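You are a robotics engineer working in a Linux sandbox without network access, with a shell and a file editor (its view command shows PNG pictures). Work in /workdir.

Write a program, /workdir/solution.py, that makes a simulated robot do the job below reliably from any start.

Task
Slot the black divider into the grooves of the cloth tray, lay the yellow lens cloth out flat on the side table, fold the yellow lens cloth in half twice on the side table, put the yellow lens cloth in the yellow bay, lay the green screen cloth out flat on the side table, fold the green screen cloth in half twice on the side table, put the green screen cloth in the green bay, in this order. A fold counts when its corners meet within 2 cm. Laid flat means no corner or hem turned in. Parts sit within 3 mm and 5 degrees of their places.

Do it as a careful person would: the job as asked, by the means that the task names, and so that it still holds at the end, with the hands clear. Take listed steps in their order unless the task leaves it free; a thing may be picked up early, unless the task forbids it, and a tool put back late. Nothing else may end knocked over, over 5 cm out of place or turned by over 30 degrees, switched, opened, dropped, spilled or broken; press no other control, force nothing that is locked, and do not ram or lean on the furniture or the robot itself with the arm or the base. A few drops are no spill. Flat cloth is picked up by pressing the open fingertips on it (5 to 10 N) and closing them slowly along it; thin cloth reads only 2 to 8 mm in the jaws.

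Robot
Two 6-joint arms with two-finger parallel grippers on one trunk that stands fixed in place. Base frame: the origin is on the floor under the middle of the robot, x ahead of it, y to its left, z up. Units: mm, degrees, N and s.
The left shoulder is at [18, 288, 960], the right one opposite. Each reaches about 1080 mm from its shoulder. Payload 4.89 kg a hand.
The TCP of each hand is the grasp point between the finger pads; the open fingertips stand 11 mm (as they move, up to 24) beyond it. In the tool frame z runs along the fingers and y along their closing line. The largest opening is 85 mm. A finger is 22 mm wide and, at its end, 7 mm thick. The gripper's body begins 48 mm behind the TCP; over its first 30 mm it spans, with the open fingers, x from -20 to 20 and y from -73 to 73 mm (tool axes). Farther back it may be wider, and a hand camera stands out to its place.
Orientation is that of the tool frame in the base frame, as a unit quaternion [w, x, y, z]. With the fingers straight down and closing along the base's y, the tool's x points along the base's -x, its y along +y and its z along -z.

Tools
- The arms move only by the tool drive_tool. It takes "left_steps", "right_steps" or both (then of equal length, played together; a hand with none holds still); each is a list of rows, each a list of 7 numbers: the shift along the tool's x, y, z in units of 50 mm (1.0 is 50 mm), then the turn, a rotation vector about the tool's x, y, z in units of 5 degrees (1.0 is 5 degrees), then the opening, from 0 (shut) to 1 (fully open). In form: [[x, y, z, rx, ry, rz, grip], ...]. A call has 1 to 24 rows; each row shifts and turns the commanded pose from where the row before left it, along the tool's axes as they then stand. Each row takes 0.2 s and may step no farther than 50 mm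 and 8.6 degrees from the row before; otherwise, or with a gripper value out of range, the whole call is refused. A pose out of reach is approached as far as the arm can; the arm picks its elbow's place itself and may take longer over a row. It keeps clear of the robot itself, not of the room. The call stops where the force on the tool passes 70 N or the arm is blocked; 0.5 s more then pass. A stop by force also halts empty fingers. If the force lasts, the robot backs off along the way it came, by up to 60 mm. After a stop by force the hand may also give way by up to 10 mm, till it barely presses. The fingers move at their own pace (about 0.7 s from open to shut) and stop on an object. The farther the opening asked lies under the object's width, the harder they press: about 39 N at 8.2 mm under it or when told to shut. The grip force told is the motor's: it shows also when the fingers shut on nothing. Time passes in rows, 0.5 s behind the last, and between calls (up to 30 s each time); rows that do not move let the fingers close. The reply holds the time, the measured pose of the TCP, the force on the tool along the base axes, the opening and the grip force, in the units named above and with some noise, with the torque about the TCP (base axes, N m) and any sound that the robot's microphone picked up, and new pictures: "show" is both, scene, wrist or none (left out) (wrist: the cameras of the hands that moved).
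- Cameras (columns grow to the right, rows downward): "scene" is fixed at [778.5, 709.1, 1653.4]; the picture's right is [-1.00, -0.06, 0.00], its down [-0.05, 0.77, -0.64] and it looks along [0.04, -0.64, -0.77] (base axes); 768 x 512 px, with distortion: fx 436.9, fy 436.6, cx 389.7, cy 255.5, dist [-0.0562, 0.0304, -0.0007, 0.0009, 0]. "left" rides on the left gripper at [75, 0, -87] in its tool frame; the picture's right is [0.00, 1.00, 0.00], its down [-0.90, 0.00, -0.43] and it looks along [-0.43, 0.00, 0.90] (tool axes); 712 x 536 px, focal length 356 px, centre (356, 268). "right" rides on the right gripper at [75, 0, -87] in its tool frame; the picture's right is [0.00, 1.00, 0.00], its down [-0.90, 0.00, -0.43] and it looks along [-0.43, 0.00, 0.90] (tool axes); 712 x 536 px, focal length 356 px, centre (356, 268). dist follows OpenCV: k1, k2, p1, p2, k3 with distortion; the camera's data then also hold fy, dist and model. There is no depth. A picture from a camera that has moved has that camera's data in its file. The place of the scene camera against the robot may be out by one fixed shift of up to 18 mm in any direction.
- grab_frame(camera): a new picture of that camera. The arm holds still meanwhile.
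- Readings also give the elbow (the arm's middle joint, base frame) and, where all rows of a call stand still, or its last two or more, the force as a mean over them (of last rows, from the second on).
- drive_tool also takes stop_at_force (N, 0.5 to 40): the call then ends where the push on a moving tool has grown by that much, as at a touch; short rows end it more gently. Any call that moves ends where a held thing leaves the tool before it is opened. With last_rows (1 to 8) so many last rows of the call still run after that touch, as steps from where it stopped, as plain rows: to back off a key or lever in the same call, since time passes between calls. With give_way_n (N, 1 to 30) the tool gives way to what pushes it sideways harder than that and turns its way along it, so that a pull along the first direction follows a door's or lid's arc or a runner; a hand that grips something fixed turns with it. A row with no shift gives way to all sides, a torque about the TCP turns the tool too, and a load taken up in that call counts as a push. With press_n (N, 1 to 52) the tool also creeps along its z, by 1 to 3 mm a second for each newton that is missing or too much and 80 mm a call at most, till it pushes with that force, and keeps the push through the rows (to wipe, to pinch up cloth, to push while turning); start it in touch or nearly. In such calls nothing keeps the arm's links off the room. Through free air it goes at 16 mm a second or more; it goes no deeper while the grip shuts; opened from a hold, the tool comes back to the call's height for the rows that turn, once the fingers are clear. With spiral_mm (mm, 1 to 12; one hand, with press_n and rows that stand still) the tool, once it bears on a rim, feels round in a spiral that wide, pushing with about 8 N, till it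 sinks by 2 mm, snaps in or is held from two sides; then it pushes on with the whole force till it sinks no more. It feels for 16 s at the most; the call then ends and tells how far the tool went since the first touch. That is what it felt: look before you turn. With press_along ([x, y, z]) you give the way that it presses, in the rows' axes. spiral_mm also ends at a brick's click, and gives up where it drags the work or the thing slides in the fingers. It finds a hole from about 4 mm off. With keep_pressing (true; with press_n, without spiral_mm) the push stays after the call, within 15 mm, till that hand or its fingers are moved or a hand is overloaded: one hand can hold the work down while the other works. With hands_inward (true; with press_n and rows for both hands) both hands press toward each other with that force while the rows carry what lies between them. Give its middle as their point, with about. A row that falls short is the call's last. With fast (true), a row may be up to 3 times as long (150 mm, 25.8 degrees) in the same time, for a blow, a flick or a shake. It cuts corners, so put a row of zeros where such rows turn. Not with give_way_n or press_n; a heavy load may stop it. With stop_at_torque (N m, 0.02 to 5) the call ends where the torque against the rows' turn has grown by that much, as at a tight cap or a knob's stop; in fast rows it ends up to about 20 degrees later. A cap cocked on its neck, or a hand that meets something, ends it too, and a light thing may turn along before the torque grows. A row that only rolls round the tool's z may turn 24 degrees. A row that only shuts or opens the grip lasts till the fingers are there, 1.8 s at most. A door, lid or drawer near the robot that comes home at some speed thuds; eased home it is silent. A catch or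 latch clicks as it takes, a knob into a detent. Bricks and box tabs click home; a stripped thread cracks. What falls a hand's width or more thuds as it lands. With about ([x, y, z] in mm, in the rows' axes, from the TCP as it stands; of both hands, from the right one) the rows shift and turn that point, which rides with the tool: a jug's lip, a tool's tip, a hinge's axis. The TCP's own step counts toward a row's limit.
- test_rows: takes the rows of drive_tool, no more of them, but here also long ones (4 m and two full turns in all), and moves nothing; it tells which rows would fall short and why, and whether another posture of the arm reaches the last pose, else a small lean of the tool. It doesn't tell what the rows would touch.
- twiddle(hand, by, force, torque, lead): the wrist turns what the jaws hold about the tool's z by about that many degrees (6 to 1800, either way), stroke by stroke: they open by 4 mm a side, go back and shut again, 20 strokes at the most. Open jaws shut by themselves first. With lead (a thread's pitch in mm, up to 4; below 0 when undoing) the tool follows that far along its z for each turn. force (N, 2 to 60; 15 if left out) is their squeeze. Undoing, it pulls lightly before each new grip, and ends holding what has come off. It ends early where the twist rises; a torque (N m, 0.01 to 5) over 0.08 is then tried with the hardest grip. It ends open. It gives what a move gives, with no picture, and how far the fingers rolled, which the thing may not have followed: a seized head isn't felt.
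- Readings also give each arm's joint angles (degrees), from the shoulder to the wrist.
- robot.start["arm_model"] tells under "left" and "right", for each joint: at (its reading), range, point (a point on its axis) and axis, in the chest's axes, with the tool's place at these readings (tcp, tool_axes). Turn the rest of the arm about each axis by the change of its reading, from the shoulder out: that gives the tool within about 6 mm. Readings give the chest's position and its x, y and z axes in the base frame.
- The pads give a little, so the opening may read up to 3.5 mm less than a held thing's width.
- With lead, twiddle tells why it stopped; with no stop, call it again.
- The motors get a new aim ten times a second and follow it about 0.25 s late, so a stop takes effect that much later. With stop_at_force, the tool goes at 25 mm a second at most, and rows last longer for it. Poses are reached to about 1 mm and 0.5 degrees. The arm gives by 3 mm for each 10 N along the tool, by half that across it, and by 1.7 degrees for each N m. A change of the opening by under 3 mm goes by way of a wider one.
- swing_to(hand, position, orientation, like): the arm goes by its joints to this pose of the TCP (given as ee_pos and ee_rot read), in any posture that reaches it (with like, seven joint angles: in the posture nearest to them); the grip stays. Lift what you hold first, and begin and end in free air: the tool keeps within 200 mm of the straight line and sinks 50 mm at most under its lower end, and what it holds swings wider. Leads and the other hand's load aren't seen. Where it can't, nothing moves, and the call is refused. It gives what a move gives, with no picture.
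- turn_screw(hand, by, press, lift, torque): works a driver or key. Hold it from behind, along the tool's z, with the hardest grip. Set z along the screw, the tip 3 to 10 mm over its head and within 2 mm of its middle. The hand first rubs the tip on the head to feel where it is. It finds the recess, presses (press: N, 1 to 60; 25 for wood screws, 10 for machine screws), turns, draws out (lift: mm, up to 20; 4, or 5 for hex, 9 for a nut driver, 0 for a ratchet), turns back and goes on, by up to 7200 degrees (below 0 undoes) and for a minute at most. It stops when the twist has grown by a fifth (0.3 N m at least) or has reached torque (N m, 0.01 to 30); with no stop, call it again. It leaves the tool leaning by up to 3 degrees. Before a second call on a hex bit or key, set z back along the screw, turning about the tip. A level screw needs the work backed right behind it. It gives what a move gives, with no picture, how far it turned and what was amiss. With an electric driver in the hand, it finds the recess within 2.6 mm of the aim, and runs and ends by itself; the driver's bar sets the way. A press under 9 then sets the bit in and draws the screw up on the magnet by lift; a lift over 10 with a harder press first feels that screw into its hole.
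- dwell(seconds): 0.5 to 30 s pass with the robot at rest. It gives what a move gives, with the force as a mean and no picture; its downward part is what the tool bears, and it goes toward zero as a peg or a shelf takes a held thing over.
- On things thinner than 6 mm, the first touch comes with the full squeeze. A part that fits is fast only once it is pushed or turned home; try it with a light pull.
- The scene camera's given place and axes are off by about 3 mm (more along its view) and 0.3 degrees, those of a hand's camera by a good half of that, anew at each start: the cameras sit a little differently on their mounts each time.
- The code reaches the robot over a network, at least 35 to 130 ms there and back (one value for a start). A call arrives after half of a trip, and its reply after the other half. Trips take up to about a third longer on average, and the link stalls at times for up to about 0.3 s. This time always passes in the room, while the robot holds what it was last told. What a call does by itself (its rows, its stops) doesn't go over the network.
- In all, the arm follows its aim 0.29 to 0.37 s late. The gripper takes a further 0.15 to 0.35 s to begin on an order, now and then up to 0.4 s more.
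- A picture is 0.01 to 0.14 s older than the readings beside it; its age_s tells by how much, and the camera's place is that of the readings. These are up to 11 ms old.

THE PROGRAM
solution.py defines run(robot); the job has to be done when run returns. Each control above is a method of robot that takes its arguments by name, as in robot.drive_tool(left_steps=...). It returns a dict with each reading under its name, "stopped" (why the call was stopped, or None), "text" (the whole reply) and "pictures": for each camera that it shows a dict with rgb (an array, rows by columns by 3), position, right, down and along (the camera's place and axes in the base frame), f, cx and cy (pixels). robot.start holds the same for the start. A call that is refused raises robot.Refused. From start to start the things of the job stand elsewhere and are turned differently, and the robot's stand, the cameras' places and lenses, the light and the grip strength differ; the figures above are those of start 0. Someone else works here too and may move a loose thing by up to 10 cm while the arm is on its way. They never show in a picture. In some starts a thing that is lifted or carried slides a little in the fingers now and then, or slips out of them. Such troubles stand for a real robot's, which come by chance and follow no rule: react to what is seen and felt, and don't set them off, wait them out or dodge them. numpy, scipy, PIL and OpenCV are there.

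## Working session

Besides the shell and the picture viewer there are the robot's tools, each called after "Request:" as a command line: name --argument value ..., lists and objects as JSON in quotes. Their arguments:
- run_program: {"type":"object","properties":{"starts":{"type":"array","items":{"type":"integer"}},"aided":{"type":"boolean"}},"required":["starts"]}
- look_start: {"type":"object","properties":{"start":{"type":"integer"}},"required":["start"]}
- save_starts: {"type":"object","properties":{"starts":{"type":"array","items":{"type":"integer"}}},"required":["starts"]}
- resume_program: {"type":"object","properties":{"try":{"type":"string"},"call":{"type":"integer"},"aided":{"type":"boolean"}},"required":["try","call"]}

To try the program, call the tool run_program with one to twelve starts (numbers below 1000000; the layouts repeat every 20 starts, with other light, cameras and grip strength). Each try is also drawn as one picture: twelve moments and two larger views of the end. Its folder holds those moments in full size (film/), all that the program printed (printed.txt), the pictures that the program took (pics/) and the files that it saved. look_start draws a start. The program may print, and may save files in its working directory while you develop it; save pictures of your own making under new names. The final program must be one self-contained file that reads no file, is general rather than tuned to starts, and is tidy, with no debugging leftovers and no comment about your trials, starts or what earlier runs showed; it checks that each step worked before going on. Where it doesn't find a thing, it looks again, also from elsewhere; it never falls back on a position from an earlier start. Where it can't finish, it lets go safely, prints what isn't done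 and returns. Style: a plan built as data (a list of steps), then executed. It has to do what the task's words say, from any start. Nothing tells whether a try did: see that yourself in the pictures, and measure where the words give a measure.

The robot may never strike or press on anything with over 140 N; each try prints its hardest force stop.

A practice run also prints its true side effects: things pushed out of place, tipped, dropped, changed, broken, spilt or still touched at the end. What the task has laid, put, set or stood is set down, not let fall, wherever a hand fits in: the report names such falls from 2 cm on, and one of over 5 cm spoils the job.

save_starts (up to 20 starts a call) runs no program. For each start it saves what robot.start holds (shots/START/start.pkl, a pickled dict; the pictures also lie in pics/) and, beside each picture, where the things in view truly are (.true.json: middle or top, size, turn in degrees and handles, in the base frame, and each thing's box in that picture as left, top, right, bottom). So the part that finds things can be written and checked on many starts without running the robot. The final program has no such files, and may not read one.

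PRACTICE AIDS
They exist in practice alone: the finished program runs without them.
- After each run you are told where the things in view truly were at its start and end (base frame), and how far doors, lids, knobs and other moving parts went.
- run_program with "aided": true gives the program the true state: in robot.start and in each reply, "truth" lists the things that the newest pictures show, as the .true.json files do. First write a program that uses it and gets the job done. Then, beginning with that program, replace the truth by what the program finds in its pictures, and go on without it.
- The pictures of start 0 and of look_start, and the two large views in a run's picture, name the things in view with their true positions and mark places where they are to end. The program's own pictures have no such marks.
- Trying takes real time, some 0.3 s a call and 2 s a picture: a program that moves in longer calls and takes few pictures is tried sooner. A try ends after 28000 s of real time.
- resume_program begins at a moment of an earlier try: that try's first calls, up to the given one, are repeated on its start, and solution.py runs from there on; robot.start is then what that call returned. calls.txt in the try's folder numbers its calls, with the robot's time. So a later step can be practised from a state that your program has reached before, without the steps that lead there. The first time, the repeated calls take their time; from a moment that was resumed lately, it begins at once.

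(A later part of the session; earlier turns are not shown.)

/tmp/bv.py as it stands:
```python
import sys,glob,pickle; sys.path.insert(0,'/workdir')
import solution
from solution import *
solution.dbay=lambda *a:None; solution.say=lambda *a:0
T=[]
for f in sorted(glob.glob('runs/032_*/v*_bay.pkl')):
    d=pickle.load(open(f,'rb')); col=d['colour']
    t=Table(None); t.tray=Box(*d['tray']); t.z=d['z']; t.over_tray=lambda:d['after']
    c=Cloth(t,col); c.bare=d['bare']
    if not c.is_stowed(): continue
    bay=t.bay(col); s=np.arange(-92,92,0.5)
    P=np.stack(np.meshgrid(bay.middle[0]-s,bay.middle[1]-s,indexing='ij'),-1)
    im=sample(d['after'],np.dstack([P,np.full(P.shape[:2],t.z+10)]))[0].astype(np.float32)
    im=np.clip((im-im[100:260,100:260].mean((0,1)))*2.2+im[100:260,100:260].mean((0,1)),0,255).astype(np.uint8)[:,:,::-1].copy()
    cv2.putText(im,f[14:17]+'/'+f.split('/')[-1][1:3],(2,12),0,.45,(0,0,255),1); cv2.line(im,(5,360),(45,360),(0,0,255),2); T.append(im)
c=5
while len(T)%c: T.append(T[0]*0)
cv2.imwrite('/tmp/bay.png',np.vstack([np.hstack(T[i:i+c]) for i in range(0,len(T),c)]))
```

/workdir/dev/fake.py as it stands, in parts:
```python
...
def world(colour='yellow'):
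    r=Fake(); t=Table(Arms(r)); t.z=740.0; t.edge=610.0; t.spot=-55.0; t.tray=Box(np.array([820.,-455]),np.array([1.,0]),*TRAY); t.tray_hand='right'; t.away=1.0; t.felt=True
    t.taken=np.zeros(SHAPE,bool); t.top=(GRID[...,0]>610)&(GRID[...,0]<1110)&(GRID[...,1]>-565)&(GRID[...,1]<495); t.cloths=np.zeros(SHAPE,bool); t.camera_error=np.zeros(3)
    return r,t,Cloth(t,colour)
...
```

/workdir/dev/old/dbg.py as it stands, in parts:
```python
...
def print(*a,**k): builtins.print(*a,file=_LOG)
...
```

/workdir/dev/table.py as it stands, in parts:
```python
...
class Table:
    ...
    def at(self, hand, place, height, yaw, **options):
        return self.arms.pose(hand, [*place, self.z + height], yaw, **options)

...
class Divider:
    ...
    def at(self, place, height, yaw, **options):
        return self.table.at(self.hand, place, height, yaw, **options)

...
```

View /tmp/bay.png

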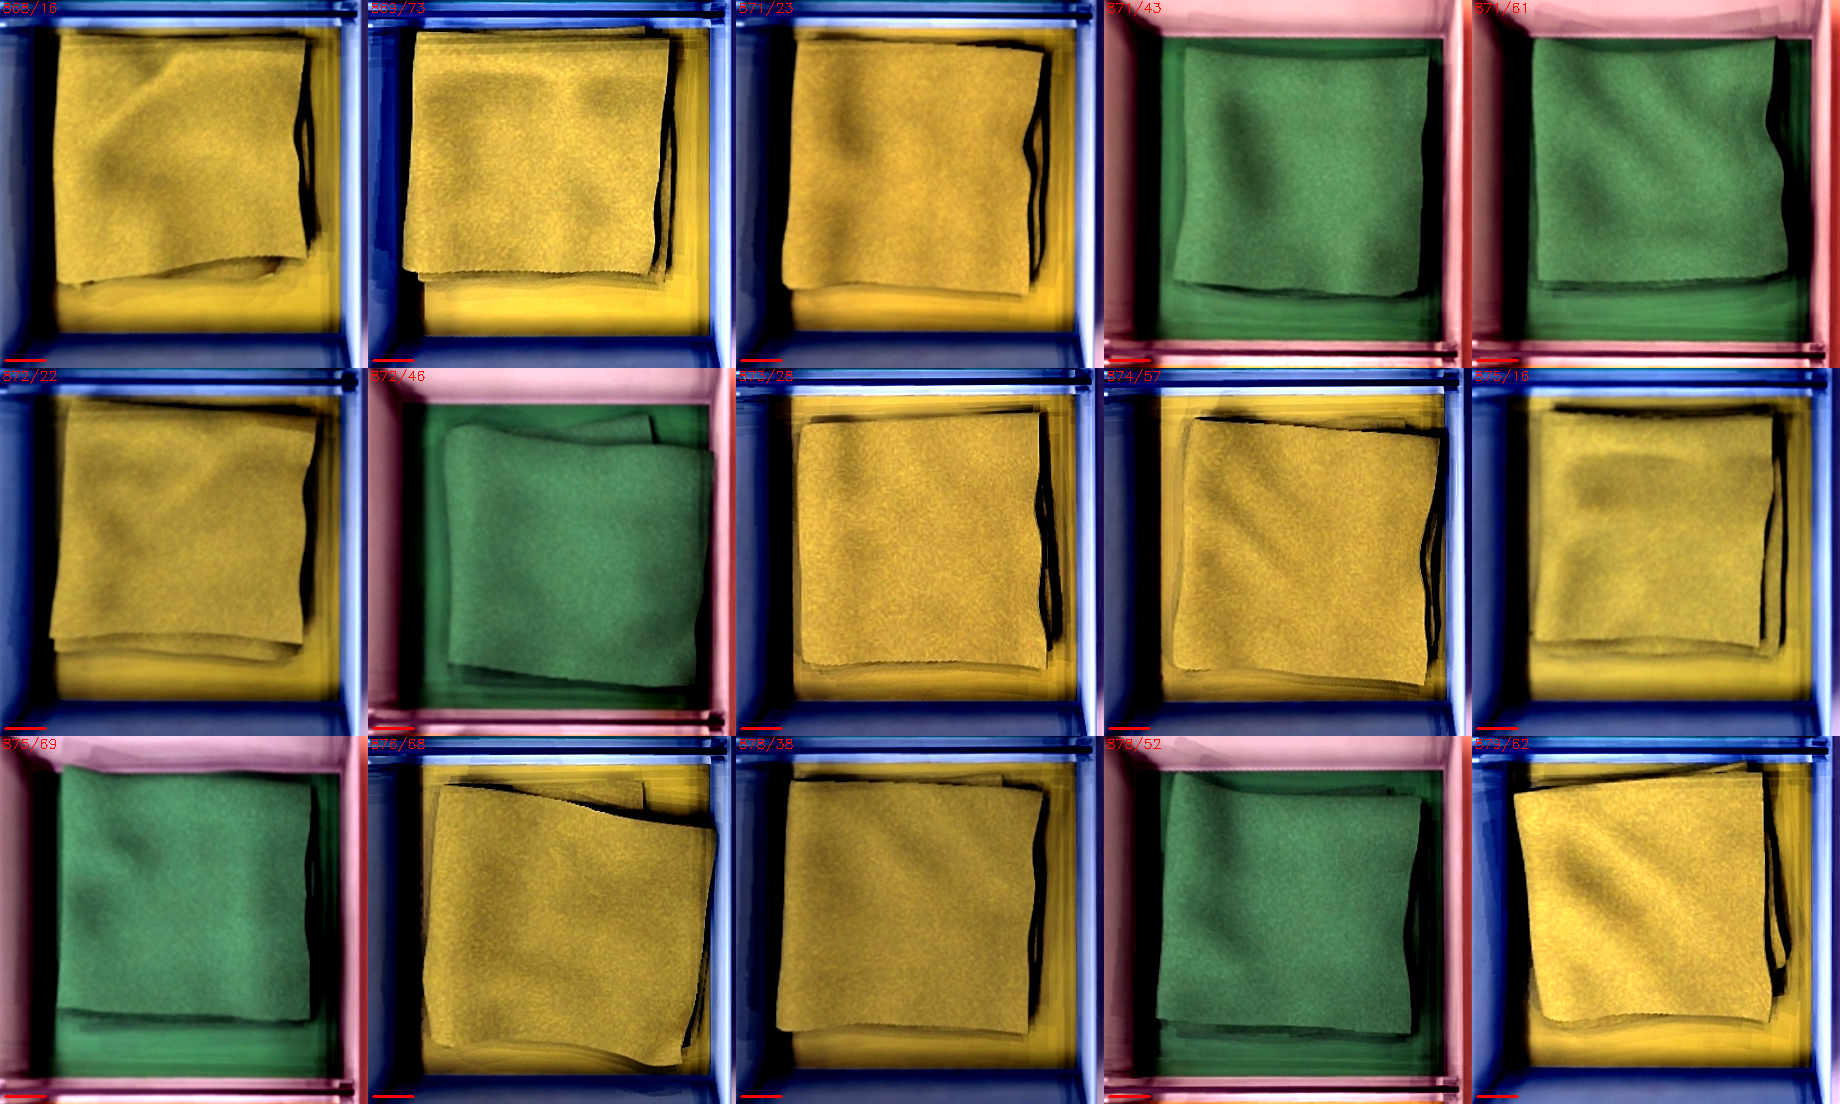

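```bash
cd /workdir; sed -e "s#runs/032_\*#runs/02[89]_*#" -e "/if not c.is_stowed/d" -e "s/0.5)$/0.7)/" -e "s/100:260/70:190/g" -e "s/(5,360),(45,360)/(5,255),(34,255)/" -e "s/^c=5/c=6/" /tmp/bv.py > /tmp/bv2.py; python /tmp/bv2.py; ls runs/02[89]_*/v*_bay.pkl | wc -l; python - <<'EOF'
import cv2,numpy as np,glob
R=[]
for s,ks in (('872',(41,42,43,44,45)),('876',(63,64,65,66,67)),('871',(18,19,20,21,22))):
    row=[]
    for k in ks:
        im=cv2.imread(glob.glob('/workdir/runs/032_start%s/d%02d_*'%(s,k))[0]); row.append(cv2.resize(im,(380,286),interpolation=cv2.INTER_AREA))
    R.append(np.hstack(row))
cv2.imwrite('/tmp/a.png',np.vstack(R))
EOF
```

```text
39
```

View /tmp/bay.png

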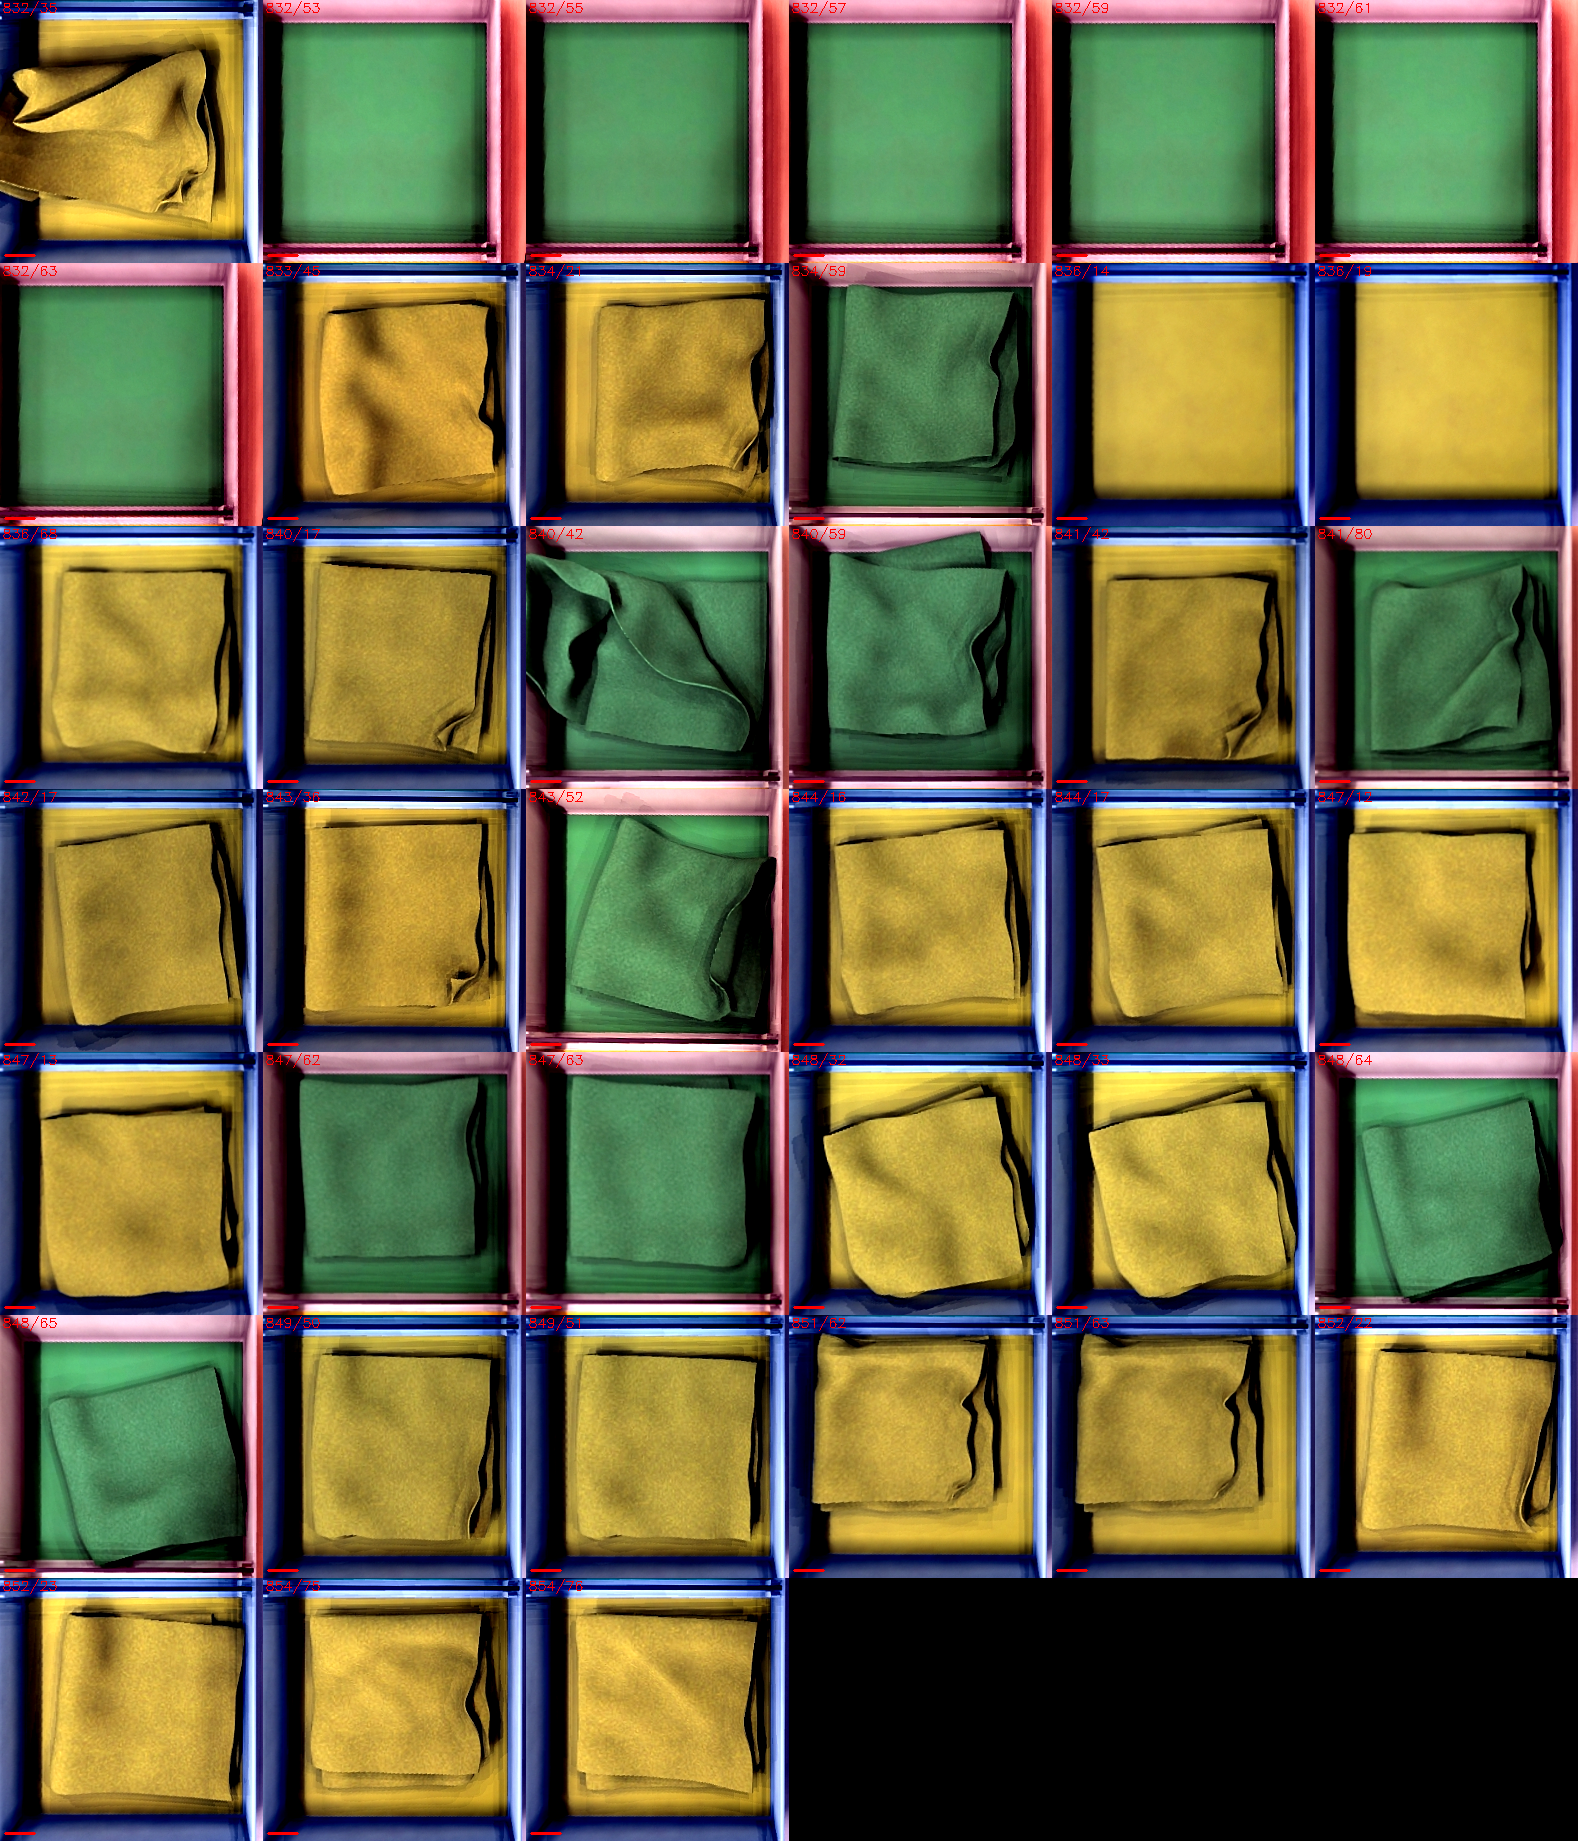

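View /tmp/a.png

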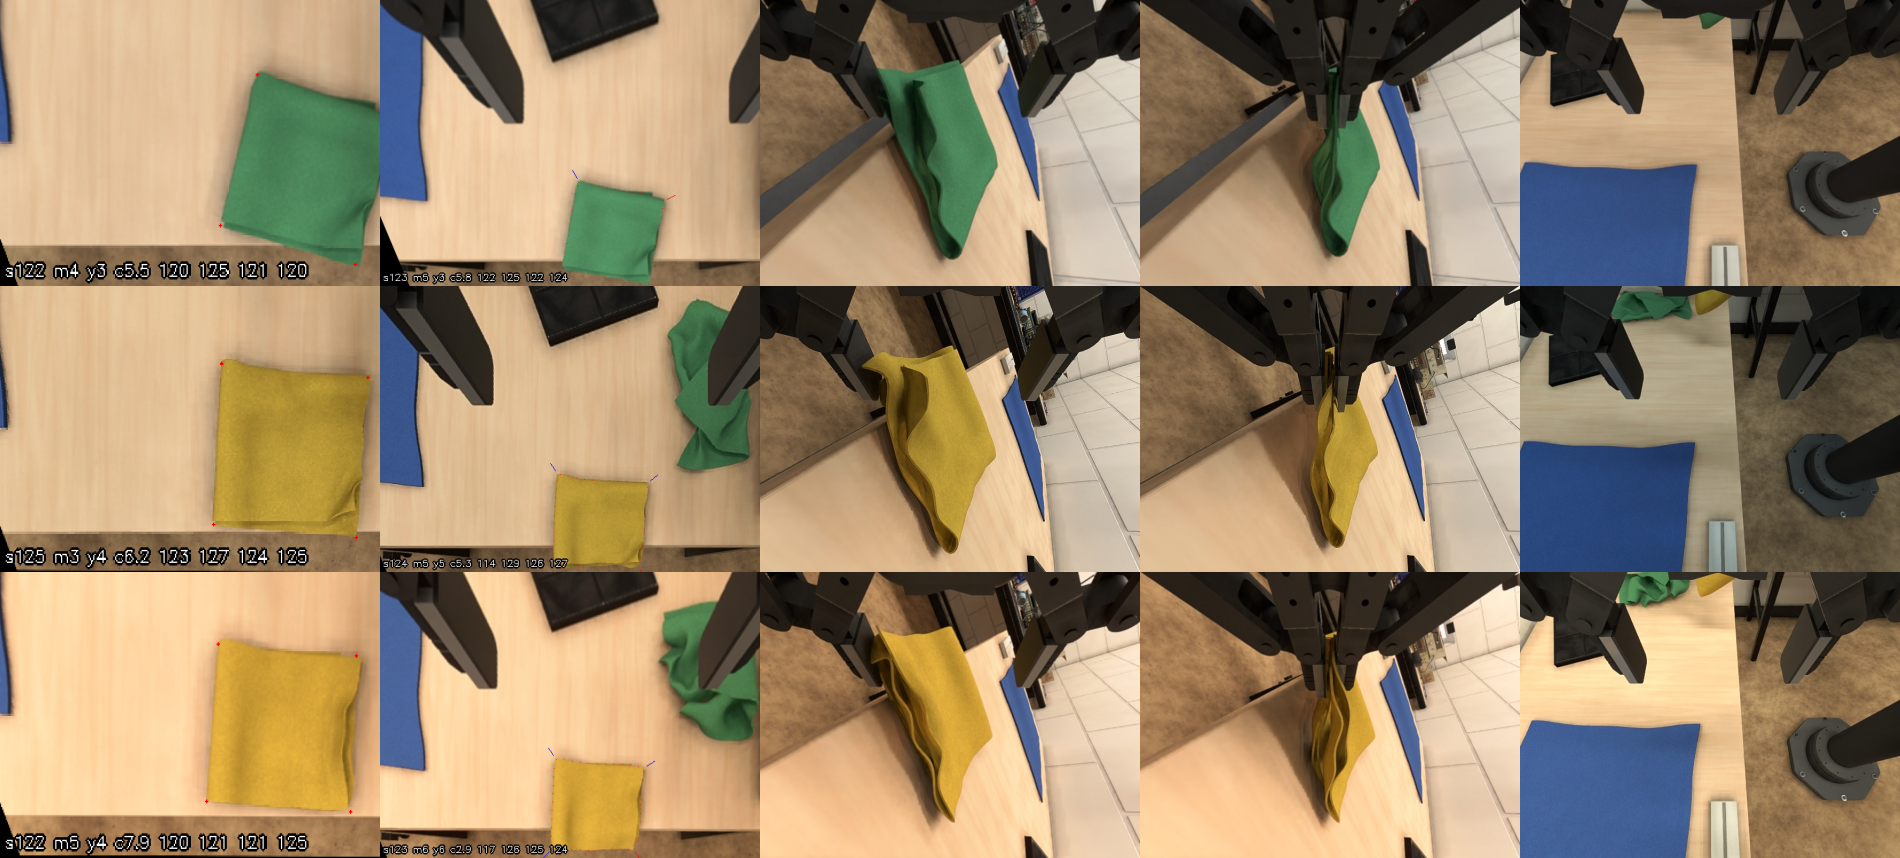

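```bash
cd /workdir; python dev/bd.py 027 028 029; python dev/t33.py 032 half ok /tmp/a.png; python - <<'EOF'
exec(open('/workdir/dev/fake.py').read())
r,t,c=world()
for x in (850,865,880,895,910,930):
    print(x,[round(float(np.degrees(np.arccos(-t.at(h,(x,y),4,yaw,level_jaws=True)[1][2,2])))) for h,y,yaw in (('left',45,-45),('left',20,-45),('right',-170,45),('right',-140,45))])
EOF
```

```text
850 [0, 0, 0, 0]
865 [0, 0, 0, 0]
880 [0, 1, 0, 0]
895 [2, 4, 0, 0]
910 [5, 8, 0, 0]
930 [10, 12, 0, 2]
```

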